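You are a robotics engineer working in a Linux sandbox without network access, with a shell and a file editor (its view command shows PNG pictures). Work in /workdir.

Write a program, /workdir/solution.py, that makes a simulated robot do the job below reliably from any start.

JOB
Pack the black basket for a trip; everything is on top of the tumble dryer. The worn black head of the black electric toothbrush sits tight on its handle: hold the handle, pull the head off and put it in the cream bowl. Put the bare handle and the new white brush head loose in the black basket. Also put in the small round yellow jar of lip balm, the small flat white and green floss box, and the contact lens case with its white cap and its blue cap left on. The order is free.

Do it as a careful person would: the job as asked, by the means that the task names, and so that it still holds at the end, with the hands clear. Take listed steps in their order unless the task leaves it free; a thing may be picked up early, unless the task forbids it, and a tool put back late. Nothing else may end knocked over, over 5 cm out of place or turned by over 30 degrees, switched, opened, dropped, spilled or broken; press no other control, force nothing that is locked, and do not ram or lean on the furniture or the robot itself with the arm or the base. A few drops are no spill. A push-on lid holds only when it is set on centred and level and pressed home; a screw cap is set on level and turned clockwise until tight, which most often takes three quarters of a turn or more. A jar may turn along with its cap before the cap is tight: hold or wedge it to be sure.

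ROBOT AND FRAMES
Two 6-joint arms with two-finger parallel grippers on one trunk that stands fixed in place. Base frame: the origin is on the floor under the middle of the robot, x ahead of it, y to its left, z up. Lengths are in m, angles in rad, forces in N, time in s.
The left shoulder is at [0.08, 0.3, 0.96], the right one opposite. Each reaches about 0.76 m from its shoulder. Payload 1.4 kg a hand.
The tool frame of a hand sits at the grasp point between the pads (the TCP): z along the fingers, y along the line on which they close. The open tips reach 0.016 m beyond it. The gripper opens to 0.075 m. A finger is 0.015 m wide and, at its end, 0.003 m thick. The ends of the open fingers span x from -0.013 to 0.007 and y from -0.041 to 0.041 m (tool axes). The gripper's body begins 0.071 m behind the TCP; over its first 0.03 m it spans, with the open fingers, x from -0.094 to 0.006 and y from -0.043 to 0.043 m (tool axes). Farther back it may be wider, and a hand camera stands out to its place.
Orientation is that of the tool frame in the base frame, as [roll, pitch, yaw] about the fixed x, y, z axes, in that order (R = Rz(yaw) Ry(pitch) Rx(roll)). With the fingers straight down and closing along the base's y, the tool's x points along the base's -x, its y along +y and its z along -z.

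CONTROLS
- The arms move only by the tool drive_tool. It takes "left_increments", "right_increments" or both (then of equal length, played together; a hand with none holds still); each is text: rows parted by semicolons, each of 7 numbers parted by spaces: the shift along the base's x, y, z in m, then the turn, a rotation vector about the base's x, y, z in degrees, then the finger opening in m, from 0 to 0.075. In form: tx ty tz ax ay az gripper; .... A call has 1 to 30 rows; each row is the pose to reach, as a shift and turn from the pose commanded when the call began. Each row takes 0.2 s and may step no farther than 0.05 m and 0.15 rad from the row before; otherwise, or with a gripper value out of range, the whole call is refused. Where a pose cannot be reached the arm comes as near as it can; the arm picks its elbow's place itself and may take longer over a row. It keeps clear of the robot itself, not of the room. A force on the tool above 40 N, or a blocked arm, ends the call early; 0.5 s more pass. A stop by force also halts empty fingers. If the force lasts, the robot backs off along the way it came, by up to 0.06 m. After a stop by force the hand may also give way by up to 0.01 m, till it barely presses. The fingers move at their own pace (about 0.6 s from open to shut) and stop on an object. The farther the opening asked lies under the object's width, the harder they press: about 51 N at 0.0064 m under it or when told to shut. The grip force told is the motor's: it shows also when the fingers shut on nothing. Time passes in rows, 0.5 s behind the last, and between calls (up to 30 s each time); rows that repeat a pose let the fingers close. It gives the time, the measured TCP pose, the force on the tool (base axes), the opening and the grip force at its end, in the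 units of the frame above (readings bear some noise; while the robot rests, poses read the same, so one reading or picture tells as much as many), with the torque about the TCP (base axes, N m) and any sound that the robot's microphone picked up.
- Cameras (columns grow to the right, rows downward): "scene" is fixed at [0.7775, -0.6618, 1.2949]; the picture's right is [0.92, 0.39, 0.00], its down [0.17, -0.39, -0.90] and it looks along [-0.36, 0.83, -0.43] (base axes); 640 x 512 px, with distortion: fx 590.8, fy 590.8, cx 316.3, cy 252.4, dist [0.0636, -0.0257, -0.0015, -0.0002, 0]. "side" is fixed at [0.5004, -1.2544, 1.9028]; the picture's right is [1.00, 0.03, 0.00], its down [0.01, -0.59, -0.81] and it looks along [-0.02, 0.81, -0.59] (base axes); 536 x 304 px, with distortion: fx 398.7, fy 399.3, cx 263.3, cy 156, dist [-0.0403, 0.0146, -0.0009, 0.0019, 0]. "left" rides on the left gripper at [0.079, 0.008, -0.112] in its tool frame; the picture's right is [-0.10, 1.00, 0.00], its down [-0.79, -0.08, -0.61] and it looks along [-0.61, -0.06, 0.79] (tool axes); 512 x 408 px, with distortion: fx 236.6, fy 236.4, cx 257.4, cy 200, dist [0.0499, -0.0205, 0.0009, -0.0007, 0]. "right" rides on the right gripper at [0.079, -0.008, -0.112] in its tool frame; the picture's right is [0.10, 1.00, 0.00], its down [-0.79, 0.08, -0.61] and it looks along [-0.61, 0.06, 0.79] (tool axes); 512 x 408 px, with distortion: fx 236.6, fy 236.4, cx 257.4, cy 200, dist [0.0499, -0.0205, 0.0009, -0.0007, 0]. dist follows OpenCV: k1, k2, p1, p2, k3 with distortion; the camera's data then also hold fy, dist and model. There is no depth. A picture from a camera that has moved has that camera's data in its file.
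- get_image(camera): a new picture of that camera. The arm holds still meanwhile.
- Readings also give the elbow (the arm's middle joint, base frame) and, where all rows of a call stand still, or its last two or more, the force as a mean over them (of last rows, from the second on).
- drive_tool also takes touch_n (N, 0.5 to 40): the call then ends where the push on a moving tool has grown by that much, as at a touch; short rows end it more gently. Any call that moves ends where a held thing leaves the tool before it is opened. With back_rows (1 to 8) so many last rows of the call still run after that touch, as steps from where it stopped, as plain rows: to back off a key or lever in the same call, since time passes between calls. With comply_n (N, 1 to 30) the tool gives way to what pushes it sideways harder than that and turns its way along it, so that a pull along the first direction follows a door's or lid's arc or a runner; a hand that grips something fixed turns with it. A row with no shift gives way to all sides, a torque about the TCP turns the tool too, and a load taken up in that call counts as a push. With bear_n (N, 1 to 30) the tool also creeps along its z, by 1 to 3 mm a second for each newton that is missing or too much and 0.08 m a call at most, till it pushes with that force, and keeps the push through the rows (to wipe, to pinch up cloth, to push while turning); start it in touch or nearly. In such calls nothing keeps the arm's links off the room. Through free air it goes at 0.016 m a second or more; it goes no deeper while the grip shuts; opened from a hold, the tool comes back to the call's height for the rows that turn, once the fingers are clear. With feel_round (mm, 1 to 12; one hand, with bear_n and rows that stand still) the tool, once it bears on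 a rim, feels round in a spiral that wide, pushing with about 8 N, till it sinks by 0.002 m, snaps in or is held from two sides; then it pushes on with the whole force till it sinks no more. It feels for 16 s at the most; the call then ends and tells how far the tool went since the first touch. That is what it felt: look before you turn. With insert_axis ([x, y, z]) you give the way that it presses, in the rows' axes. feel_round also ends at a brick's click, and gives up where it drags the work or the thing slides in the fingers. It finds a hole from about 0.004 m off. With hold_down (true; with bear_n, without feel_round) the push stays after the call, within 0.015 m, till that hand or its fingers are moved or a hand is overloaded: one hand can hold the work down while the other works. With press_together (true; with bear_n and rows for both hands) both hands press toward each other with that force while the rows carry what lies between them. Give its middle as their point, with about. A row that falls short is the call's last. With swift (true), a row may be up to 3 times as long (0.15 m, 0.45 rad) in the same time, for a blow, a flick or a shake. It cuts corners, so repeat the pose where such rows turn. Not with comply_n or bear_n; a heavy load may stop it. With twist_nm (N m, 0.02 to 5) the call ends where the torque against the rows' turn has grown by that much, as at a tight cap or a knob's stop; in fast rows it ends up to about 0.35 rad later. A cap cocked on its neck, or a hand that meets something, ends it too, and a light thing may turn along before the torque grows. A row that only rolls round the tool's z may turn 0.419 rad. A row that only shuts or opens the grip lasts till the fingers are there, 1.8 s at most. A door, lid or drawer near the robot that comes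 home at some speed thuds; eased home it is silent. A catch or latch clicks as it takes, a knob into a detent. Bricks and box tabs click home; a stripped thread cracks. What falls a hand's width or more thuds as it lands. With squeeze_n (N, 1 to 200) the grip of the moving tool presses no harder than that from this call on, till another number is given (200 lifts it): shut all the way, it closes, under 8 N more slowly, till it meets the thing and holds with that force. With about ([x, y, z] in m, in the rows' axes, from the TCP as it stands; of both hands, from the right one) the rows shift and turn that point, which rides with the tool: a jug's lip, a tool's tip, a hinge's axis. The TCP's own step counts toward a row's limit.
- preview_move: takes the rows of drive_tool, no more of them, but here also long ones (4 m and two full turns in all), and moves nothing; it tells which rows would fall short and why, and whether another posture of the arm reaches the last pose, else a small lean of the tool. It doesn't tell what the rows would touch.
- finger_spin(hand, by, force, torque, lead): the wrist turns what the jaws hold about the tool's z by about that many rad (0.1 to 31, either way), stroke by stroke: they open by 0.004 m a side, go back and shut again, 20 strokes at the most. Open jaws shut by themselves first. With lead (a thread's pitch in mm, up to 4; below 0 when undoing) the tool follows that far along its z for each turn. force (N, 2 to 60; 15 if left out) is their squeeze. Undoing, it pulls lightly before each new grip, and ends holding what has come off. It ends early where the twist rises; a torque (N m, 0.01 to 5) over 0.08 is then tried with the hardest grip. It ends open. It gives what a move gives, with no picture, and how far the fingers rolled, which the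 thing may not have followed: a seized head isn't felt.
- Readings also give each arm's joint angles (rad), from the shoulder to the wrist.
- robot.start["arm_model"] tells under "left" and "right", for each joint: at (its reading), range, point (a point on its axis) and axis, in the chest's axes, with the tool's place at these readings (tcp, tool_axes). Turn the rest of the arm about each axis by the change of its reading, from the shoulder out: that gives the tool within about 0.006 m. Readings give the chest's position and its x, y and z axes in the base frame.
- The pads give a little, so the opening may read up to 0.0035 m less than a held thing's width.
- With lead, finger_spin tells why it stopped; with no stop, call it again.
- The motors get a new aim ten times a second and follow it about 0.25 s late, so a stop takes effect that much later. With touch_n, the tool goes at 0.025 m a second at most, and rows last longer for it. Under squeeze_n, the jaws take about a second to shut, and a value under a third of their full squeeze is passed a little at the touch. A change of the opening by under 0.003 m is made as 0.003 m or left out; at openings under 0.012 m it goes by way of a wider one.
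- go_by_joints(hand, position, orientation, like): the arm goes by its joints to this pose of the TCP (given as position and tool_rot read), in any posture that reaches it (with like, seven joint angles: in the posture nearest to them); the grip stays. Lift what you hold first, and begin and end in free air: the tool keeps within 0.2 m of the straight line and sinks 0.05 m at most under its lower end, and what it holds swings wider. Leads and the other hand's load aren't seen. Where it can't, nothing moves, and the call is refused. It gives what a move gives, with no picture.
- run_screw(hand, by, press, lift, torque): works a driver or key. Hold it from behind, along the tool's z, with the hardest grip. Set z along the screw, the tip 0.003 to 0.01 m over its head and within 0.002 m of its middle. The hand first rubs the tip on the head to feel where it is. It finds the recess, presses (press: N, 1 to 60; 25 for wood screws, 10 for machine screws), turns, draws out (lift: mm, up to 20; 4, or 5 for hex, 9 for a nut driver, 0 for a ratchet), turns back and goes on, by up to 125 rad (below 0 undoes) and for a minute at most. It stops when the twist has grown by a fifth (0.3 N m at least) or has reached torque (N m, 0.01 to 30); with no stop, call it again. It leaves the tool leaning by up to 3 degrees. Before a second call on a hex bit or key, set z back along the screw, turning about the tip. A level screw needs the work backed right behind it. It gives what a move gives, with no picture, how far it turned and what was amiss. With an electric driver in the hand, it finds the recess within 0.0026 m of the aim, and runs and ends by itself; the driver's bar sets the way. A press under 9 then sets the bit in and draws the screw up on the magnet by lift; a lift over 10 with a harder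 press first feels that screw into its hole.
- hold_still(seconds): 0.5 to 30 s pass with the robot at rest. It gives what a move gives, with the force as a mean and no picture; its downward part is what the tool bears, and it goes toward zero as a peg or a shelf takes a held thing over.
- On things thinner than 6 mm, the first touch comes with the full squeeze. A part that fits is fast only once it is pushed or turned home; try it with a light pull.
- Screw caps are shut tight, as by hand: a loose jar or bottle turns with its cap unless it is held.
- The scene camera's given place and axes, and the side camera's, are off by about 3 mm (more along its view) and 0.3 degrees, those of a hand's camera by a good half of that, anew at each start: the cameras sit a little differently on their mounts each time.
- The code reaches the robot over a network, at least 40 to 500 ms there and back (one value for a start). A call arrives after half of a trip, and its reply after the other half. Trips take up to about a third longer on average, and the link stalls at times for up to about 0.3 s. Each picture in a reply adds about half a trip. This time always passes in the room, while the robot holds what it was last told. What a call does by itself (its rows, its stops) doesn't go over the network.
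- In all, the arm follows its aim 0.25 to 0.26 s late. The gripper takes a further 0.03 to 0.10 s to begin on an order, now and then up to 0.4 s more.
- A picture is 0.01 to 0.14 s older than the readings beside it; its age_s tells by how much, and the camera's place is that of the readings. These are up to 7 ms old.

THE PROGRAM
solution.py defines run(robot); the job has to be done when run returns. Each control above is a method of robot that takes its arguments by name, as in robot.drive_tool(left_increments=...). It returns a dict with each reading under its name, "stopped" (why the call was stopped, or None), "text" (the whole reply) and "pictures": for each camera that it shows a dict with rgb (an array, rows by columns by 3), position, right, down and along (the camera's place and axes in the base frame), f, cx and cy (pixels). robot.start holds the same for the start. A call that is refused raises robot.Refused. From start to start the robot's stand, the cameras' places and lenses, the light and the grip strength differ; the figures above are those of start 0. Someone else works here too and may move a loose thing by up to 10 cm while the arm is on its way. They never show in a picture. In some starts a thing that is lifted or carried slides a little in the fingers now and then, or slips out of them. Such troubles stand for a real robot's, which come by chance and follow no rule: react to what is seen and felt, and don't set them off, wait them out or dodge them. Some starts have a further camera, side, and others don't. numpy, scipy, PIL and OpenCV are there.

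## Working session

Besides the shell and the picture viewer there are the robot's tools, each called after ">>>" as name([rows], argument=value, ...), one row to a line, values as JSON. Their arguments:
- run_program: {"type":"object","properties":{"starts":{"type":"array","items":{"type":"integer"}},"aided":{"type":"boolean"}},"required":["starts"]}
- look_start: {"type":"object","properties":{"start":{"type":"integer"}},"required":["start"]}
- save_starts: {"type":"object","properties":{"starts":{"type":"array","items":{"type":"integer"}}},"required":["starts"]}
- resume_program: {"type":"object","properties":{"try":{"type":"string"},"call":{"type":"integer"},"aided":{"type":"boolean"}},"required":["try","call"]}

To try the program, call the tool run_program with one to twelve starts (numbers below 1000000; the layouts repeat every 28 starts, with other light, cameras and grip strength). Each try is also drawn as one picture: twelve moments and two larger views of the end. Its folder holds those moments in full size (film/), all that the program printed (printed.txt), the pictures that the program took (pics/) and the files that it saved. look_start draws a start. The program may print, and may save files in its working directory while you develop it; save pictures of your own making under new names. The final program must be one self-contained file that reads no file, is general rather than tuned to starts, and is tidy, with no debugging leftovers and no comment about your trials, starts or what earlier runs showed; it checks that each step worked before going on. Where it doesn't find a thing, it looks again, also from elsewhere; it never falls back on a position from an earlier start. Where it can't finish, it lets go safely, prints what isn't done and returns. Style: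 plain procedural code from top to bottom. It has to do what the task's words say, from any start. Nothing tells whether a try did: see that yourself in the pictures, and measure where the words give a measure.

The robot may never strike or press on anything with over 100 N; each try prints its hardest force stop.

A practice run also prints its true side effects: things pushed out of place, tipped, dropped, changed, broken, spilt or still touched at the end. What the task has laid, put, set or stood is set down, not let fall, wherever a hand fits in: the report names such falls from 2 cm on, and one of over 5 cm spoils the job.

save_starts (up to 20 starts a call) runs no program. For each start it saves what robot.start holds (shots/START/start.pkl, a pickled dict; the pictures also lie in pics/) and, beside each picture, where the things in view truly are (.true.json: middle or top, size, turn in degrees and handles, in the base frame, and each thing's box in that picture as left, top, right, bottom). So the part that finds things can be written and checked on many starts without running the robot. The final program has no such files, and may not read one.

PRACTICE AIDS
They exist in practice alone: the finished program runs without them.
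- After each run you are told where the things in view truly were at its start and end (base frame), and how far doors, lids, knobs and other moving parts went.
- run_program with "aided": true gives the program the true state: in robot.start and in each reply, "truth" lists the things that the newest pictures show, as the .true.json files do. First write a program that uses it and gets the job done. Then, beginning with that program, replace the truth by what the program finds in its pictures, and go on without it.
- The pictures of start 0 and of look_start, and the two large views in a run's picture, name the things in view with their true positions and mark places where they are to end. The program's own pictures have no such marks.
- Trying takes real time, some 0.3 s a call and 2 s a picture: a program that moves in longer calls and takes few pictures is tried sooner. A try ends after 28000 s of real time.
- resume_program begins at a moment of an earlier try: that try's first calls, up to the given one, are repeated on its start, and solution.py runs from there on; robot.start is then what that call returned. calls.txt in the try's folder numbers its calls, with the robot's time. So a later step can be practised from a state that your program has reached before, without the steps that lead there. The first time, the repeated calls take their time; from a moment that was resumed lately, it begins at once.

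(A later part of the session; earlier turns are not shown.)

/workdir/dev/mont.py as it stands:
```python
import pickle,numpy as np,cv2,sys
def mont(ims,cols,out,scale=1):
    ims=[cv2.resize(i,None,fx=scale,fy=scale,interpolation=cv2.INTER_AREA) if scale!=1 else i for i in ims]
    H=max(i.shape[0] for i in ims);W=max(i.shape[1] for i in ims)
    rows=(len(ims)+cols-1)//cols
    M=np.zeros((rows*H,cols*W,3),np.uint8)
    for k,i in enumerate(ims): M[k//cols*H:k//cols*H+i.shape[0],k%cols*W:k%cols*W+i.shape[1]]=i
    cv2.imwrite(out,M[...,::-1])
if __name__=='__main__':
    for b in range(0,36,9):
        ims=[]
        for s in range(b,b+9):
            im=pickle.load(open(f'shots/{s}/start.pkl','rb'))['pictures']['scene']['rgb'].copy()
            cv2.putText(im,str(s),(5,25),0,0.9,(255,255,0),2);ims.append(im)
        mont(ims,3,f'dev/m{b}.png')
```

>>> run_program(starts=[9,10,11,12], aided=true)

```text
start 9: the program ran to its end; ended at 424 s after 274 calls; force stops 0; side effects: none; picture: runs/011_start9/film.png
truly, at the start (base frame, m): electric toothbrush middle [0.556, 0.12, 0.866], turned -90.0 degrees; black brush basket top [0.53, -0.02, 0.853], turned 0.0 degrees; lip balm jar middle [0.59, -0.13, 0.863], turned -90.0 degrees; sealed floss box middle [0.52, 0.22, 0.858], turned -90.0 degrees; contact lens case middle [0.5, -0.14, 0.856], turned 0.0 degrees; new brush head middle [0.569, -0.231, 0.856], turned 0.0 degrees; tumble dryer start button middle [0.354, -0.235, 0.76], slid to -0.0 (shut 0.0, open 0.002); tumble dryer water tank middle [0.428, 0.208, 0.768], slid to 0.0 (shut 0.0, open 0.2); washing machine start button middle [0.374, 0.395, 0.76], slid to -0.0 (shut 0.0, open 0.002); worn brush head middle [0.439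, 0.12, 0.865], turned -90.0 degrees; white lens case cap middle [0.484, -0.14, 0.86], turned 0.0 degrees; blue lens case cap middle [0.516, -0.14, 0.86], turned 0.0 degrees; tumble dryer power button middle [0.354, -0.13, 0.76], slid to -0.0 (shut 0.0, open 0.002); washing machine power button middle [0.374, 0.5, 0.76], slid to -0.0 (shut 0.0, open 0.002); lather bowl middle [0.65, 0.22, 0.873], turned -90.0 degrees; tumble dryer program dial middle [0.346, 0.025, 0.776], turned to 0.0 degrees (shut 0.0, open 315.0)
truly, at the end (base frame, m): electric toothbrush middle [0.527, -0.048, 0.884], turned -90.0 degrees; black brush basket top [0.53, -0.021, 0.853], turned 0.0 degrees; lip balm jar middle [0.58, -0.009, 0.867], turned -1.0 degrees; sealed floss box middle [0.502, -0.034, 0.862], turned 180.0 degrees; new brush head middle [0.499, 0.012, 0.869], turned -100.0 degrees; washing machine start button middle [0.374, 0.395, 0.76], slid to -0.0 (shut 0.0, open 0.002); tumble dryer start button middle [0.354, -0.235, 0.76], slid to -0.0 (shut 0.0, open 0.002); washing machine power button middle [0.374, 0.5, 0.76], slid to -0.0 (shut 0.0, open 0.002); tumble dryer water tank middle [0.428, 0.208, 0.768], slid to 0.0 (shut 0.0, open 0.2); tumble dryer power button middle [0.354, -0.13, 0.76], slid to -0.0 (shut 0.0, open 0.002); blue hand towel middle [0.631, 0.485, 0.858], its own corners [[0.478, 0.384, 0.855], [0.778, 0.384, 0.854], [0.779, 0.392, 0.863], [0.481, 0.393, 0.864]], 58% lying open; lather bowl middle [0.65, 0.22, 0.873], turned -90.0 degrees; worn brush head middle [0.654, 0.211, 0.881], turned -14.0 degrees; black brush basket middle [0.53, -0.021, 0.895], turned 0.0 degrees; toothbrush power button middle [0.557, -0.035, 0.89], slid to -0.0 (shut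 0.0, open 0.003); white lens case cap middle [0.547, -0.033, 0.864], turned 87.0 degrees
truly, parts that move: tumble dryer start button slides from 0 (shut) to 2 (open) mm: -0 at the start, -0 to -0 on the way, -0 at the end; tumble dryer water tank slides from 0 (shut) to 200 (open) mm: 0 at the start, 0 to 0 on the way, 0 at the end; washing machine start button slides from 0 (shut) to 2 (open) mm: -0 at the start, -0 to -0 on the way, -0 at the end; tumble dryer power button slides from 0 (shut) to 2 (open) mm: -0 at the start, -0 to -0 on the way, -0 at the end; washing machine power button slides from 0 (shut) to 2 (open) mm: -0 at the start, -0 to -0 on the way, -0 at the end; tumble dryer program dial turns from 0 (shut) to 315 (open) degrees: 0 at the start, 0 to 0 on the way, 0 at the end; washing machine program dial turns from 0 (shut) to 315 (open) degrees: 0 at the start, 0 to 0 on the way, 0 at the end; toothbrush power button slides from 0 (shut) to 3 (open) mm: -0 at the start, -0 to -0 on the way, -0 at the end
Not done: the worn head is not known to be in the bowl.
Not done: the handle is not known to be in the basket.

start 10: the program ran to its end; ended at 374 s after 222 calls; force stops 0; side effects: none; picture: runs/011_start10/film.png
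truly, at the start (base frame, m): electric toothbrush middle [0.506, 0.22, 0.866], turned -90.0 degrees; black brush basket top [0.48, 0.08, 0.853], turned 0.0 degrees; lip balm jar middle [0.54, -0.03, 0.863], turned -90.0 degrees; sealed floss box middle [0.47, 0.32, 0.858], turned -90.0 degrees; contact lens case middle [0.45, -0.04, 0.856], turned 0.0 degrees; new brush head middle [0.519, -0.131, 0.856], turned 0.0 degrees; worn brush head middle [0.389, 0.22, 0.865], turned -90.0 degrees; tumble dryer water tank middle [0.378, 0.308, 0.768], slid to 0.0 (shut 0.0, open 0.2); lather bowl middle [0.6, 0.32, 0.873], turned -90.0 degrees; tumble dryer start button middle [0.304, -0.135, 0.76], slid to -0.0 (shut 0.0, open 0.002); tumble dryer program dial middle [0.296, 0.125, 0.776], turned to 0.0 degrees (shut 0.0, open 315.0); black brush basket middle [0.48, 0.08, 0.895], turned 0.0 degrees; washing machine start button middle [0.324, 0.495, 0.76], slid to -0.0 (shut 0.0, open 0.002); white lens case cap middle [0.434, -0.04, 0.86], turned 0.0 degrees; blue lens case cap middle [0.466, -0.04, 0.86], turned 0.0 degrees; tumble dryer power button middle [0.304, -0.03, 0.76], slid to -0.0 (shut 0.0, open 0.002)
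truly, at the end (base frame, m): electric toothbrush middle [0.473, 0.091, 0.889], turned 90.0 degrees; lip balm jar middle [0.529, 0.096, 0.868], turned -77.0 degrees; sealed floss box middle [0.444, 0.069, 0.862], turned -176.0 degrees; new brush head middle [0.451, 0.11, 0.87], turned -93.0 degrees; tumble dryer water tank middle [0.378, 0.308, 0.768], slid to 0.0 (shut 0.0, open 0.2); worn brush head middle [0.591, 0.314, 0.882], turned -65.0 degrees; lather bowl middle [0.6, 0.32, 0.873], turned -90.0 degrees; blue lens case cap middle [0.494, 0.104, 0.864], turned 87.0 degrees; tumble dryer program dial middle [0.296, 0.125, 0.776], turned to 0.0 degrees (shut 0.0, open 315.0); black brush basket middle [0.48, 0.08, 0.895], turned 0.0 degrees; tumble dryer start button middle [0.304, -0.135, 0.76], slid to -0.0 (shut 0.0, open 0.002); white lens case cap middle [0.492, 0.072, 0.864], turned 87.0 degrees; blue hand towel middle [0.581, 0.585, 0.858], its own corners [[0.428, 0.484, 0.855], [0.728, 0.484, 0.854], [0.729, 0.492, 0.863], [0.431, 0.493, 0.864]], 58% lying open; tumble dryer power button middle [0.304, -0.03, 0.76], slid to -0.0 (shut 0.0, open 0.002)
truly, parts that move: tumble dryer water tank slides from 0 (shut) to 200 (open) mm: 0 at the start, 0 to 0 on the way, 0 at the end; tumble dryer start button slides from 0 (shut) to 2 (open) mm: -0 at the start, -0 to -0 on the way, -0 at the end; tumble dryer program dial turns from 0 (shut) to 315 (open) degrees: 0 at the start, 0 to 0 on the way, 0 at the end; washing machine start button slides from 0 (shut) to 2 (open) mm: -0 at the start, -0 to -0 on the way, -0 at the end; tumble dryer power button slides from 0 (shut) to 2 (open) mm: -0 at the start, -0 to -0 on the way, -0 at the end
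Not done: the worn head is not known to be in the bowl.

start 11: the program ran to its end; ended at 462 s after 267 calls; force stops 0; side effects: none; picture: runs/011_start11/film.png
truly, at the start (base frame, m): electric toothbrush middle [0.506, 0.17, 0.866], turned -90.0 degrees; black brush basket top [0.48, 0.03, 0.853], turned 0.0 degrees; lip balm jar middle [0.54, -0.08, 0.863], turned -90.0 degrees; sealed floss box middle [0.47, 0.27, 0.858], turned -90.0 degrees; contact lens case middle [0.45, -0.09, 0.856], turned 0.0 degrees; new brush head middle [0.519, -0.181, 0.856], turned 0.0 degrees; tumble dryer water tank middle [0.378, 0.258, 0.768], slid to 0.0 (shut 0.0, open 0.2); worn brush head middle [0.389, 0.17, 0.865], turned -90.0 degrees; tumble dryer start button middle [0.304, -0.185, 0.76], slid to -0.0 (shut 0.0, open 0.002); lather bowl middle [0.6, 0.27, 0.873], turned -90.0 degrees; white lens case cap middle [0.434, -0.09, 0.86], turned 0.0 degrees; blue lens case cap middle [0.466, -0.09, 0.86], turned 0.0 degrees; tumble dryer program dial middle [0.296, 0.075, 0.776], turned to 0.0 degrees (shut 0.0, open 315.0); black brush basket middle [0.48, 0.03, 0.895], turned 0.0 degrees; blue hand towel middle [0.581, 0.535, 0.858], its own corners [[0.428, 0.434, 0.855], [0.728, 0.434, 0.854], [0.729, 0.442, 0.863], [0.431, 0.443, 0.864]], 58% lying open; tooth mug middle [0.7, -0.15, 0.898], turned -90.0 degrees
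truly, at the end (base frame, m): electric toothbrush middle [0.482, 0.024, 0.884], turned 76.0 degrees; black brush basket top [0.48, 0.03, 0.853], turned 0.0 degrees; lip balm jar middle [0.529, 0.045, 0.867], turned -53.0 degrees; sealed floss box middle [0.446, 0.025, 0.862], turned -180.0 degrees; new brush head middle [0.459, 0.062, 0.871], turned -88.0 degrees; tumble dryer water tank middle [0.378, 0.258, 0.768], slid to 0.0 (shut 0.0, open 0.2); worn brush head middle [0.592, 0.268, 0.881], turned -105.0 degrees; tumble dryer start button middle [0.304, -0.185, 0.76], slid to -0.0 (shut 0.0, open 0.002); lather bowl middle [0.6, 0.27, 0.873], turned -90.0 degrees; blue hand towel middle [0.581, 0.535, 0.858], its own corners [[0.428, 0.434, 0.855], [0.728, 0.434, 0.854], [0.729, 0.442, 0.863], [0.431, 0.443, 0.864]], 58% lying open; tumble dryer program dial middle [0.296, 0.075, 0.776], turned to 0.0 degrees (shut 0.0, open 315.0); blue lens case cap middle [0.493, 0.049, 0.864], turned 83.0 degrees; black brush basket middle [0.48, 0.03, 0.895], turned 0.0 degrees; tumble dryer power button middle [0.304, -0.08, 0.76], slid to -0.0 (shut 0.0, open 0.002); white lens case cap middle [0.49, 0.017, 0.864], turned 83.0 degrees
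truly, parts that move: tumble dryer water tank slides from 0 (shut) to 200 (open) mm: 0 at the start, 0 to 0 on the way, 0 at the end; tumble dryer start button slides from 0 (shut) to 2 (open) mm: -0 at the start, -0 to -0 on the way, -0 at the end; tumble dryer program dial turns from 0 (shut) to 315 (open) degrees: 0 at the start, 0 to 0 on the way, 0 at the end; washing machine program dial turns from 0 (shut) to 315 (open) degrees: 0 at the start, 0 to 0 on the way, 0 at the end; tumble dryer door turns from 0 (shut) to 130 (open) degrees: 0 at the start, 0 to 0 on the way, 0 at the end; tumble dryer power button slides from 0 (shut) to 2 (open) mm: -0 at the start, -0 to -0 on the way, -0 at the end; toothbrush power button slides from 0 (shut) to 3 (open) mm: -0 at the start, -0 to -0 on the way, -0 at the end; washing machine start button slides from 0 (shut) to 2 (open) mm: -0 at the start, -0 to -0 on the way, -0 at the end
Not done: the worn head is not known to be in the bowl.
Not done: the handle is not known to be in the basket.

start 12: the program ran to its end; ended at 447 s after 267 calls; force stops 0; side effects: none; picture: runs/011_start12/film.png
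truly, at the start (base frame, m): electric toothbrush middle [0.556, 0.12, 0.866], turned -90.0 degrees; black brush basket top [0.53, -0.02, 0.853], turned 0.0 degrees; lip balm jar middle [0.59, -0.13, 0.863], turned -90.0 degrees; sealed floss box middle [0.52, 0.22, 0.858], turned -90.0 degrees; contact lens case middle [0.5, -0.14, 0.856], turned 0.0 degrees; new brush head middle [0.569, -0.231, 0.856], turned 0.0 degrees; tumble dryer start button middle [0.354, -0.235, 0.76], slid to -0.0 (shut 0.0, open 0.002); tumble dryer water tank middle [0.428, 0.208, 0.768], slid to 0.0 (shut 0.0, open 0.2); washing machine start button middle [0.374, 0.395, 0.76], slid to -0.0 (shut 0.0, open 0.002); worn brush head middle [0.439, 0.12, 0.865], turned -90.0 degrees; white lens case cap middle [0.484, -0.14, 0.86], turned 0.0 degrees; blue lens case cap middle [0.516, -0.14, 0.86], turned 0.0 degrees; tumble dryer power button middle [0.354, -0.13, 0.76], slid to -0.0 (shut 0.0, open 0.002); washing machine power button middle [0.374, 0.5, 0.76], slid to -0.0 (shut 0.0, open 0.002); lather bowl middle [0.65, 0.22, 0.873], turned -90.0 degrees; tumble dryer program dial middle [0.346, 0.025, 0.776], turned to 0.0 degrees (shut 0.0, open 315.0)
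truly, at the end (base frame, m): electric toothbrush middle [0.526, -0.022, 0.898], turned 87.0 degrees; lip balm jar middle [0.541, -0.012, 0.867], turned -71.0 degrees; sealed floss box middle [0.502, -0.046, 0.862], turned -89.0 degrees; contact lens case middle [0.484, -0.036, 0.876], turned 97.0 degrees; new brush head middle [0.48, -0.045, 0.889], turned 80.0 degrees; washing machine start button middle [0.374, 0.395, 0.76], slid to -0.0 (shut 0.0, open 0.002); washing machine power button middle [0.374, 0.5, 0.76], slid to -0.0 (shut 0.0, open 0.002); tumble dryer start button middle [0.354, -0.235, 0.76], slid to -0.0 (shut 0.0, open 0.002); tumble dryer water tank middle [0.428, 0.208, 0.768], slid to 0.0 (shut 0.0, open 0.2); tumble dryer power button middle [0.354, -0.13, 0.76], slid to -0.0 (shut 0.0, open 0.002); blue hand towel middle [0.631, 0.485, 0.858], its own corners [[0.478, 0.384, 0.855], [0.778, 0.384, 0.854], [0.779, 0.392, 0.863], [0.481, 0.393, 0.864]], 58% lying open; white lens case cap middle [0.486, -0.052, 0.881], turned 97.0 degrees; lather bowl middle [0.654, 0.224, 0.873], turned -93.0 degrees; worn brush head middle [0.659, 0.216, 0.883], turned 36.0 degrees; blue lens case cap middle [0.482, -0.02, 0.881], turned 97.0 degrees; black brush basket middle [0.523, -0.029, 0.895], turned 0.0 degrees
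truly, parts that move: tumble dryer start button slides from 0 (shut) to 2 (open) mm: -0 at the start, -0 to -0 on the way, -0 at the end; tumble dryer water tank slides from 0 (shut) to 200 (open) mm: 0 at the start, 0 to 0 on the way, 0 at the end; washing machine start button slides from 0 (shut) to 2 (open) mm: -0 at the start, -0 to -0 on the way, -0 at the end; tumble dryer power button slides from 0 (shut) to 2 (open) mm: -0 at the start, -0 to -0 on the way, -0 at the end; washing machine power button slides from 0 (shut) to 2 (open) mm: -0 at the start, -0 to -0 on the way, -0 at the end; tumble dryer program dial turns from 0 (shut) to 315 (open) degrees: 0 at the start, 0 to 0 on the way, 0 at the end; tumble dryer door turns from 0 (shut) to 130 (open) degrees: 0 at the start, 0 to 0 on the way, 0 at the end; washing machine program dial turns from 0 (shut) to 315 (open) degrees: 0 at the start, 0 to 0 on the way, 0 at the end
Not done: the worn head is not known to be in the bowl.
Not done: the handle is not known to be in the basket.
```

```bash
cd /workdir && grep -E "STOP|LOST|Error|NOVESSEL|STILL|cpu" runs/011_*/log.txt; echo; awk '/pick toothbrush/{f=1} f' runs/011_start9/log.txt | cut -c1-260
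```

```text
runs/011_start10/log.txt:[211 t353] STILL OUT worn head (0.571,0.435,0.848|3,t0)
runs/011_start10/log.txt:cpu 37
runs/011_start11/log.txt:[48 t84] STOP row 4 (right hand): the held thing left the tool; the commanded 
runs/011_start11/log.txt:[49 t88] LOST lip balm <0.543,-0.078,0.926|74,31,2>
runs/011_start11/log.txt:[194 t326] NOVESSEL
runs/011_start11/log.txt:[226 t381] STILL OUT worn head (0.569,0.376,0.847|180,t0)
runs/011_start11/log.txt:[240 t409] STILL OUT handle (0.457,0.378,0.847|180,t0)
runs/011_start11/log.txt:cpu 54
runs/011_start12/log.txt:[224 t367] STILL OUT worn head (0.596,0.384,0.850|178,t0)
runs/011_start12/log.txt:[244 t404] STILL OUT handle (0.434,0.327,0.850|180,t0)
runs/011_start12/log.txt:cpu 53
runs/011_start9/log.txt:[51 t80] STOP row 5 (right hand): the held thing left the tool; the commanded 
runs/011_start9/log.txt:[52 t86] LOST lip balm <0.533,-0.198,0.951|97,28,-4>
runs/011_start9/log.txt:[225 t347] STILL OUT worn head (0.458,0.310,0.848|-1,t0)
runs/011_start9/log.txt:[249 t381] STILL OUT handle (0.403,0.320,0.848|178,t0)
runs/011_start9/log.txt:cpu 52

[127 t195] pick toothbrush -0.0082
[127 t195] travel right 18 margin 0.0035 top 1.02
[128 t200] grasp toothbrush left <0.551,0.107,0.865|-3,28,0>
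[128 t200] travel left 17 margin 0.0042 top 1.015
[130 t204] look left  |baske -1,-14,-1 |mug |bowl 14,-11 |tooth 2,-14,-2
[133 t208] down True 0.0023 miss [0.0004,0.0009,-0.0023] [-5.9, 1.3, 1.7] press 0.0065
[135 t209] look left  |baske -1,-14,-1 |bowl 16,-8
[136 t211] gap 0.0272 57.7
[136 t211] pull plan -0.0559 [0.405,0.1287] [-103.,32.,27.,-5.] 0.0000
[136 t211] travel left 19 margin 0.0029 top 0.8983
[141 t223] set down toothbrush [-0.0012,0.0006,-0.0034] 0.0043
[143 t224] look left  |baske -1,-14,-1 ||held tooth 0,-11,-0 y-2 t1/90 foot0.848
[147 t230] down True 0.0002 miss [-0.004,0.0007,-0.0005] [3.4, -0.2, 3.9] press 0.0033
[149 t230] look left  |baske -2,-15,-1 |tooth -3,-13,-2
[150 t232] gap 0.0097 58
[150 t232] grasp toothbrush right <0.402,0.117,0.868|78,27,-5>
[150 t232] travel right 24 margin 0.0014 top 1.019
[152 t238] look right  |baske -2,-14,-2
[155 t242] down True 0.0020 miss [-0.0022,-0.0008,-0.0022] [-2.0, -4.5, 0.7] press 0.0088
[157 t243] look right 
[158 t246] gap 0.0270 58
[160 t248] pull [0.003,-0.003,0.001,-0.012,-0.006,-0.003] [0.006,-0.001,-0.002,0.011,0.031,-0.003] 0.0097 0.0270 False
[161 t250] pull [0.013,-0.005,0.003,-0.024,-0.048,-0.001] [0.018,-0.002,-0.,0.019,0.057,0.003] 0.0097 0.0270 False
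[162 t252] pull [0.023,-0.007,0.006,-0.029,-0.085,-0.] [0.029,-0.003,0.002,0.024,0.089,0.008] 0.0097 0.0270 False
[163 t253] pull [0.032,-0.007,0.009,-0.032,-0.121,-0.001] [0.041,-0.003,0.006,0.029,0.122,0.015] 0.0097 0.0270 False
[164 t255] pull [0.041,-0.007,0.012,-0.034,-0.159,-0.003] [0.051,-0.003,0.01,0.035,0.151,0.024] 0.0097 0.0270 False
[165 t256] pull [0.05,-0.007,0.015,-0.037,-0.194,-0.007] [0.062,-0.003,0.015,0.045,0.188,0.033] 0.0097 0.0270 False
[166 t258] pull [0.001,-0.002,0.002,-0.011,-0.014,0.014] [0.129,-0.009,-0.,-0.009,0.024,0.009] 0.0097 0.0270 True
[166 t258] plan worn head left merit -0.0743 [0.0037,-0.0049,0.009] [95.,15.,-31.,2.] 0.0326
[166 t258] travel left 35 margin 0.0030 top 0.9506
[169 t270] look left  |bowl 4,-16 ||held worn  7,-14,-3 y-12 t42/63 foot0.908 ||held handl -2,-16,5 y-1 t10/98 foot0.85
[174 t276] placed True <0.004,0.000,0.037|88,15,-31> miss [-0.0003,-0.0009,-0.0005] [0.1, -0.3, 0.4] 0.0016
[175 t276] look left  |bowl 5,-14 ||held worn  8,-12,-3 y-12 t41/63 foot0.861 ||held handl -2,-16,5 y-1 t10/98 foot0.85
[182 t283] look left  |bowl 4,-16 ||held handl -3,-17,5 y-1 t10/98 foot0.85
[182 t283] travel left 19 margin 0.0078 top 1.02
[183 t288] travel right 11 margin 0.0002 top 0.9147
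[187 t294] set down handle [-0.005,-0.0048,-0.0067] 0.0209
[189 t294] look right  ||held handl 2,-18,4 y-2 t2/89 foot0.85
[193 t299] down True 0.0017 miss [-0.0009,0.0007,-0.0018] [-8.3, -10.7, -0.1] press 0.0106
[195 t300] look right  |handl 2,-12,-2
[196 t303] gap 0.0270 57.9
[196 t303] plan handle right merit -0.0718 [-0.0056,0.0049,0.0172] [-31.,30.,6.,2.] 0.0007
[196 t303] travel right 21 margin 0.0030 top 0.9940
[198 t309] look right  |baske -3,-16,-2 |mug -3,-29 |bowl 4,-24 ||held handl -4,-17,5 y-3 t6/88 foot0.939
[204 t316] placed False <-0.012,0.009,0.053|-0,31,8> miss [-0.0048,-0.0038,-0.011] [-3.4, -1.8, 4.3] 0.0215
[205 t316] look right  |baske -2,-16,-2 ||held handl -6,-17,3 y-3 t10/85 foot0.875
[211 t323] look right  |baske -2,-16,-2 |mug -1,-28 |bowl 6,-22
[211 t323] travel left 7 margin 0.0100 top 1.04
[213 t325] look left  |baske -2,-17,-2 |bowl 4,-20 |worn  -196,99,-77 |handl -124,368,178
[213 t325] travel left 8 margin 0.0100 top 1.041
[215 t328] look left  |baske -2,-17,-2 |bowl 5,-19
[215 t328] travel left 10 margin 0.0100 top 1.008
[217 t331] look left  |baske -2,-17,-2 |bowl 5,-18
[217 t331] travel left 10 margin 0.0100 top 1.02
[218 t335] travel right 16 margin 0.0100 top 1.04
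[220 t338] look right  |baske -1,-17,-2
[220 t338] travel right 8 margin 0.0100 top 1.043
[222 t341] look right  |baske -1,-16,-2 |mug -2,-19
[222 t341] travel right 10 margin 0.0100 top 1.011
[224 t344] look right  |baske -0,-15,-2 |mug 3,-23
[224 t344] travel right 10 margin 0.0100 top 1.02
[225 t347] STILL OUT worn head (0.458,0.310,0.848|-1,t0)
[225 t347] pick worn head -0.0939
[225 t347] grasp worn head left <0.462,0.310,0.866|-1,18,-0>
[225 t347] travel left 10 margin 0.0044 top 1.015
[227 t350] look left  |baske -0,-16,-2 |worn  -168,108,-77
[227 t350] pick worn head -0.0173
[227 t350] grasp worn head left <0.492,0.319,0.865|-1,11,0>
[227 t350] travel left 7 margin 0.0033 top 0.9195
[229 t352] look left  |worn  -168,112,-77
[232 t357] down True 0.0013 miss [0.0004,-0.0008,-0.0013] [-5.1, -1.5, 3.7] press 0.0098
[234 t358] look left  |worn  -141,119,-78
[235 t361] gap 0.0000 0.1000
[237 t364] pick worn head -0.0029
[237 t364] grasp worn head left <0.517,0.330,0.866|-2,19,0>
[237 t364] travel left 5 margin 0.0038 top 0.9179
[239 t366] look left  |bowl 9,-18 |worn  -141,124,-79
[242 t370] down True 0.0014 miss [0.0032,0.0006,-0.0014] [-1.4, -0.1, 4.3] press 0.0080
[244 t371] look left  |worn  18,115,97
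[245 t376] gap 0.0000 10.1
[247 t378] pick worn head -0.0065
[247 t378] grasp worn head left <0.656,0.328,0.865|-7,36,-0>
[247 t378] travel left 9 margin 0.0064 top 0.9149
[249 t381] look left  |worn  84,-103,-138
[249 t381] pick worn head -0.6175
[249 t381] grasp worn head left <0.734,0.107,0.870|118,-30,-14>
[249 t381] travel left 23 margin -0.0215 top 0.9247
[249 t381] STILL OUT handle (0.403,0.320,0.848|178,t0)
[249 t381] pick handle -0.0082
[249 t381] grasp handle left <0.397,0.320,0.866|-2,19,0>
[249 t381] travel left 13 margin 0.0015 top 0.9179
[251 t387] look left  |baske -0,-16,-2
[251 t387] travel left 8 margin 0.0100 top 0.9934
[253 t390] look left  |baske 0,-17,-2 |bowl 13,-20
[253 t390] travel left 8 margin 0.0100 top 1.04
[255 t393] look left  |baske 0,-17,-2 |bowl 11,-19 |handl -102,367,-1
[255 t393] pick handle -0.0082
[255 t393] grasp handle left <0.419,0.320,0.866|-1,19,0>
[255 t393] travel left 9 margin 0.0100 top 1.037
[257 t396] look left  |baske 0,-17,-2
[257 t396] travel left 7 margin 0.0100 top 0.9934
[259 t399] look left  |baske 0,-17,-2 |bowl 13,-19
[259 t399] travel left 8 margin 0.0100 top 1.04
[261 t402] look left  |baske 0,-17,-2 |bowl 10,-19 |handl -107,368,179
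[261 t402] pick handle -0.0082
[261 t402] grasp handle left <0.414,0.320,0.866|-1,19,0>
[261 t402] travel left 9 margin 0.0100 top 1.037
[263 t406] look left  |baske 1,-17,-2
[263 t406] travel left 7 margin 0.0100 top 0.9933
[265 t408] look left  |baske 1,-17,-1 |bowl 13,-19 |handl -98,371,179
[265 t408] pick handle -0.0082
[265 t408] grasp handle left <0.423,0.323,0.866|-1,19,0>
[265 t408] travel left 7 margin 0.0100 top 0.9881
[267 t412] look left  |baske 1,-17,-2
[267 t412] travel left 7 margin 0.0100 top 0.9932
[269 t415] look left  |baske 1,-17,-1 |bowl 14,-20
[269 t415] travel left 8 margin 0.0100 top 1.04
[271 t418] look left  |baske 1,-18,-1 |bowl 10,-19 |handl -108,368,-2
[271 t418] pick handle -0.0082
[271 t418] grasp handle left <0.413,0.320,0.866|-2,19,0>
[271 t418] travel left 9 margin 0.0100 top 1.037
[273 t421] look left  |baske 1,-17,-1
[273 t421] travel left 9 margin 0.0100 top 1.02
[274 t424] packed ['floss', 'lip balm', 'lens case', 'new head']
cpu 52
```

```bash
cd /workdir/dev && cat pics.py v2.py t5.py | head -120; python pics.py 011_start9 1 212 226 233 254
```

```text
from lib import *
run=sys.argv[1];cols=3;scale=float(sys.argv[2])
st,L=pickle.load(open(glob.glob(f'/workdir/runs/{run}*/log.pkl')[0],'rb'))
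ims=[]
for i in (map(int,sys.argv[3:]) if len(sys.argv)>3 else [i+1 for i,l in enumerate(L) if l[0]=='get_image']):
    n,k,o,sn=L[i-1];im=(255*(o['pictures'][k['camera']]['rgb']/255.)**.65).astype(np.uint8)
    cv2.putText(im,f"{i}{k['camera'][0]}",(5,395),0,0.9,(255,255,0),2);ims.append(im)
mont(ims,int(3/scale+.01),'/workdir/dev/v.png',scale)
from lib import *
S.log=lambda *a:0
np.set_printoptions(suppress=True,linewidth=160,precision=2)
ims=[]
for arg in sys.argv[1:]:
    run,i,name=arg.split(':');i=int(i)
    st,L=pickle.load(open(glob.glob(f'/workdir/runs/{run}*/log.pkl')[0],'rb'))
    S.begin(types.SimpleNamespace(start=st));n,k,o,sn=L[i-1];S.state.update(sn);h=k['camera']
    v=S.make_view(h,o['pictures'][h]);S.state['trace']=[];ok=S.sight_basket(v)
    if ok: v['seen'].append('basket')
    known=S.state['places'].get(name);poses=[]
    if name!='basket':
        S.state['trace']=[];E=S.spot(v,name,known) if known is not None else None
        if E is None: E=S.spot(v,name)
        tr=sorted(S.state['trace'],key=lambda t:-t[-1])[:2];poses=[(name,S.on_top(*t[1])) for t in tr[:1]]
        print(arg,'found' if E is not None else 'MISS','share %.2f'%(S.in_sight(v,name,known) if known is not None else -1),*[t[1:] for t in tr])
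    else: print(arg,ok,S.state['trace']);poses=[(name,known)]
    im=show(v,poses,1.0);hid=S.out_of_sight(v,name);im[hid&~cv2.erode(hid.astype(np.uint8),np.ones((3,3))).astype(bool)]=(0,255,255)
    ims.append(im)
mont(ims,3,'/workdir/dev/v.png')
from data import *
import collections
names=sys.argv[1].split(',') if sys.argv[1]!='all' else ['mug','bowl','lip balm','floss','lens case','toothbrush','new head']
stat=collections.defaultdict(list);bad=[]
for tag,v,P,ok in frames(sys.argv[2:]):
    v['seen']=['basket'];keep=dict(S.state['places'])
    for n in ['mug','bowl','lip balm','floss','lens case','toothbrush','new head']:
        if n in S.state['packed'] or n in [a for a,_ in S.state['held'].values()] or (n=='toothbrush' and n not in S.state.get('resting',[n])): continue
        if n not in names:
            if n in P and visible(v,n,P[n])>.6: S.state['places'][n]=P[n];v['seen'].append(n)
            continue
        S.state['trace']=[];t0=time.time();E=S.spot(v,n);dt=time.time()-t0
        vis=visible(v,n,P[n]) if n in P else 0
        if E is not None: S.state['places'][n]=E;v['seen'].append(n)
        dist=np.linalg.norm(P[n][:3,3]-v['camera'][:3,3]) if n in P else 9
        if E is None:
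            if vis>.75 and dist<.42:
                tr=max(S.state['trace'],key=lambda t:t[-1]) if S.state['trace'] else None
                stat[n].append(('miss',));print(tag,n,'MISS vis %.2f d %.2f'%(vis,dist),*([np.round(x,2) for x in tr[2:]] if tr else []));bad.append((tag,v,n,P[n],S.on_top(*tr[1]) if tr else False))
            continue
        tr=min(S.state['trace'],key=lambda t:np.abs(S.on_top(*t[1])-E).max())
        if n not in P:
            if n!='mug': stat[n].append(('false',));print(tag,n,'FALSE',E[:2,3].round(3),*[np.round(x,2) for x in tr[2:]]);bad.append((tag,v,n,E,E))
            continue
        D=S.inv(P[n])@E;e=np.r_[D[:2,3]*1e3,S.heading(D)/S.DEG*(S.THINGS[n]['period']>0)]
        if np.abs(e/[14,14,12]).max()>1 and dist<.42 or np.abs(e/[40,40,25]).max()>1: stat[n].append(('wrong',));print(tag,n,'WRONG',e.round(0),'vis %.2f d %.2f'%(vis,dist),*[np.round(x,2) for x in tr[2:]]);bad.append((tag,v,n,E,E))
        else: stat[n].append(('ok',e,dt,dist))
    S.state['places']=keep
for n,l in stat.items():
    e=np.array([x[1] for x in l if x[0]=='ok' and x[3]<.3]);print(n,dict(collections.Counter(x[0] for x in l)),*(('mean',e.mean(0).round(1),'sd',e.std(0).round(1)) if len(e) else ()),'t %.2f'%np.mean([x[2] for x in l if x[0]=='ok']))
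ims=[]
for tag,v,n,P,E in bad[:24]:
    im=crop(v,n,P,draw=E);cv2.putText(im,tag+n[:4],(2,12),0,.4,(0,0,255),1);ims.append(im)
if ims: mont(ims,8,'/workdir/dev/v.png')Traceback (most recent call last):
  File "/workdir/dev/pics.py", line 6, in <module>
    n,k,o,sn=L[i-1];im=(255*(o['pictures'][k['camera']]['rgb']/255.)**.65).astype(np.uint8)
                                           ~^^^^^^^^^^
KeyError: 'camera'
```

```bash
cd /workdir/dev && python pics.py 011_start9 1 213 227 234 249 255 261; cat data.py lib.py
```

```text
from lib import *
S.log=lambda *a:0
def frames(runs):
    """yields (tag, view, truth poses in the estimate's gauge) with state set up"""
    for run in runs:
      for f in sorted(glob.glob(f'/workdir/runs/{run}*/log.pkl')):
        st,L=pickle.load(open(f,'rb'));tag=f.split('/')[-2].replace('_start','s')
        if 'truth' not in st: continue
        S.begin(types.SimpleNamespace(start=st));T={};old=len(L[0])==3
        for i,l in enumerate(L):
            if old:
                if i not in (2,3,4,5,6,7,8,9,10,11,12,13): continue
                h,o,r=l;S.state['reading']=r
            else:
                n,k,o,sn=l
                if n!='get_image' or k['camera'] not in S.HANDS: continue
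                h=k['camera'];S.state.update(sn)
                if i>130 and run=='009': break
            v=S.make_view(h,o['pictures'][h]);ok=S.sight_basket(v)
            if 'basket' not in S.state['places']: continue
            now=truth_poses(o['truth'])
            for t in o['truth']:
                if t['name']=='contact lens case' and 'lens case' not in now: now['lens case']=(*t['centre'][:2],np.radians(t['yaw']),t['centre'][2])
            T.update(now)
            if 'basket' not in T: continue
            G=S.state['places']['basket']@S.inv(S.on_top(*T['basket'][:3]))
            held=[n for n,_ in S.state['held'].values()]
            if 'worn head' in held or 'handle' in held or 'worn head' in S.state['packed']: held.append('toothbrush')
            P={n:G@S.on_top(*t[:3]) for n,t in now.items() if n not in held and n not in S.state['packed'] and n not in('worn head',)}
            if 'new head' in P: P['new head']=P['new head']@S.turn('z',-13*S.DEG)
            yield f"{tag}:{i+1}{h[0]}",v,P,ok
def crop(v,n,P,size=190,draw=False):
    c=S.pixels(v,S.moved(S.inv(v['camera'])@P,S.thing_points(n)));m=c.mean(0);r=max(np.abs(c-m).max()*1.25,18)
    k=size/(2*r);M=np.array([[k,0,size/2-k*m[0]],[0,k,size/2-k*m[1]]])
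    im=cv2.warpAffine(v['lens']['rgb'],M,(size,size),flags=cv2.INTER_CUBIC)
    if draw is not False:
        rel=S.inv(v['camera'])@draw;p,_,_=S.outline(v,n,rel,2)
        for u in S.pixels(v,S.moved(rel,p))@M[:,:2].T+M[:,2]: cv2.circle(im,(int(u[0]+.5),int(u[1]+.5)),0,(255,0,0),-1)
    return im
def visible(v,n,P):
    rel=S.inv(v['camera'])@P;p,_,_=S.outline(v,n,rel,2)
    if len(p)<5: return 0
    return np.mean(S.sample((~S.out_of_sight(v,n)).astype(np.float32),S.pixels(v,S.moved(rel,p)))>.5)
if __name__=='__main__':
    n=sys.argv[1];ims=[]
    for tag,v,P,ok in frames(sys.argv[2:]):
        if n in P and visible(v,n,P[n])>.6:
            im=crop(v,n,P[n],draw=P[n]);cv2.putText(im,tag,(2,12),0,.4,(0,0,255),1);ims.append(im)
    print(len(ims));mont(ims[:32],8,'/workdir/dev/v.png')
import glob,types,pickle,numpy as np,cv2,sys,time
src=''.join(open(f).read() for f in sorted(glob.glob('/workdir/src/[0-9]_*.py')))
open('/workdir/dev/_all.py','w').write(src)
sys.path.insert(0,'/workdir/dev')
import _all as S
from mont import mont
def truth_poses(truth):
    t={x['name']:x for x in truth};o={}
    def put(n,k,dy):
        if k in t and 'centre' in t[k]: o[n]=(t[k]['centre'][0],t[k]['centre'][1],np.radians(t[k]['yaw']+dy),t[k]['centre'][2])
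    put('basket','black brush basket',0);put('bowl','lather bowl',0);put('mug','tooth mug',0);put('lip balm','lip balm jar',0);put('floss','sealed floss box',90);put('toothbrush','electric toothbrush',90);put('new head','new brush head',180);put('worn head','worn brush head',90)
    if 'white lens case cap' in t and 'blue lens case cap' in t:
        a,b=np.array(t['white lens case cap']['centre']),np.array(t['blue lens case cap']['centre']);o['lens case']=(*(a+b)[:2]/2,np.arctan2(*(b-a)[1::-1]),(a+b)[2]/2)
    return o
def show(view,poses,k=1.5,g=.7,col=(255,0,0)):
    im=cv2.resize((255*(view['lens']['rgb']/255.)**g).astype(np.uint8),None,fx=k,fy=k,interpolation=cv2.INTER_CUBIC)
    for n,T in poses:
        rel=S.inv(view['camera'])@T;p,_,_=S.outline(view,n,rel,3)
        for u in (S.pixels(view,S.moved(rel,p))+.5)*k: cv2.circle(im,(int(u[0]),int(u[1])),1,col,-1)
    return im
```

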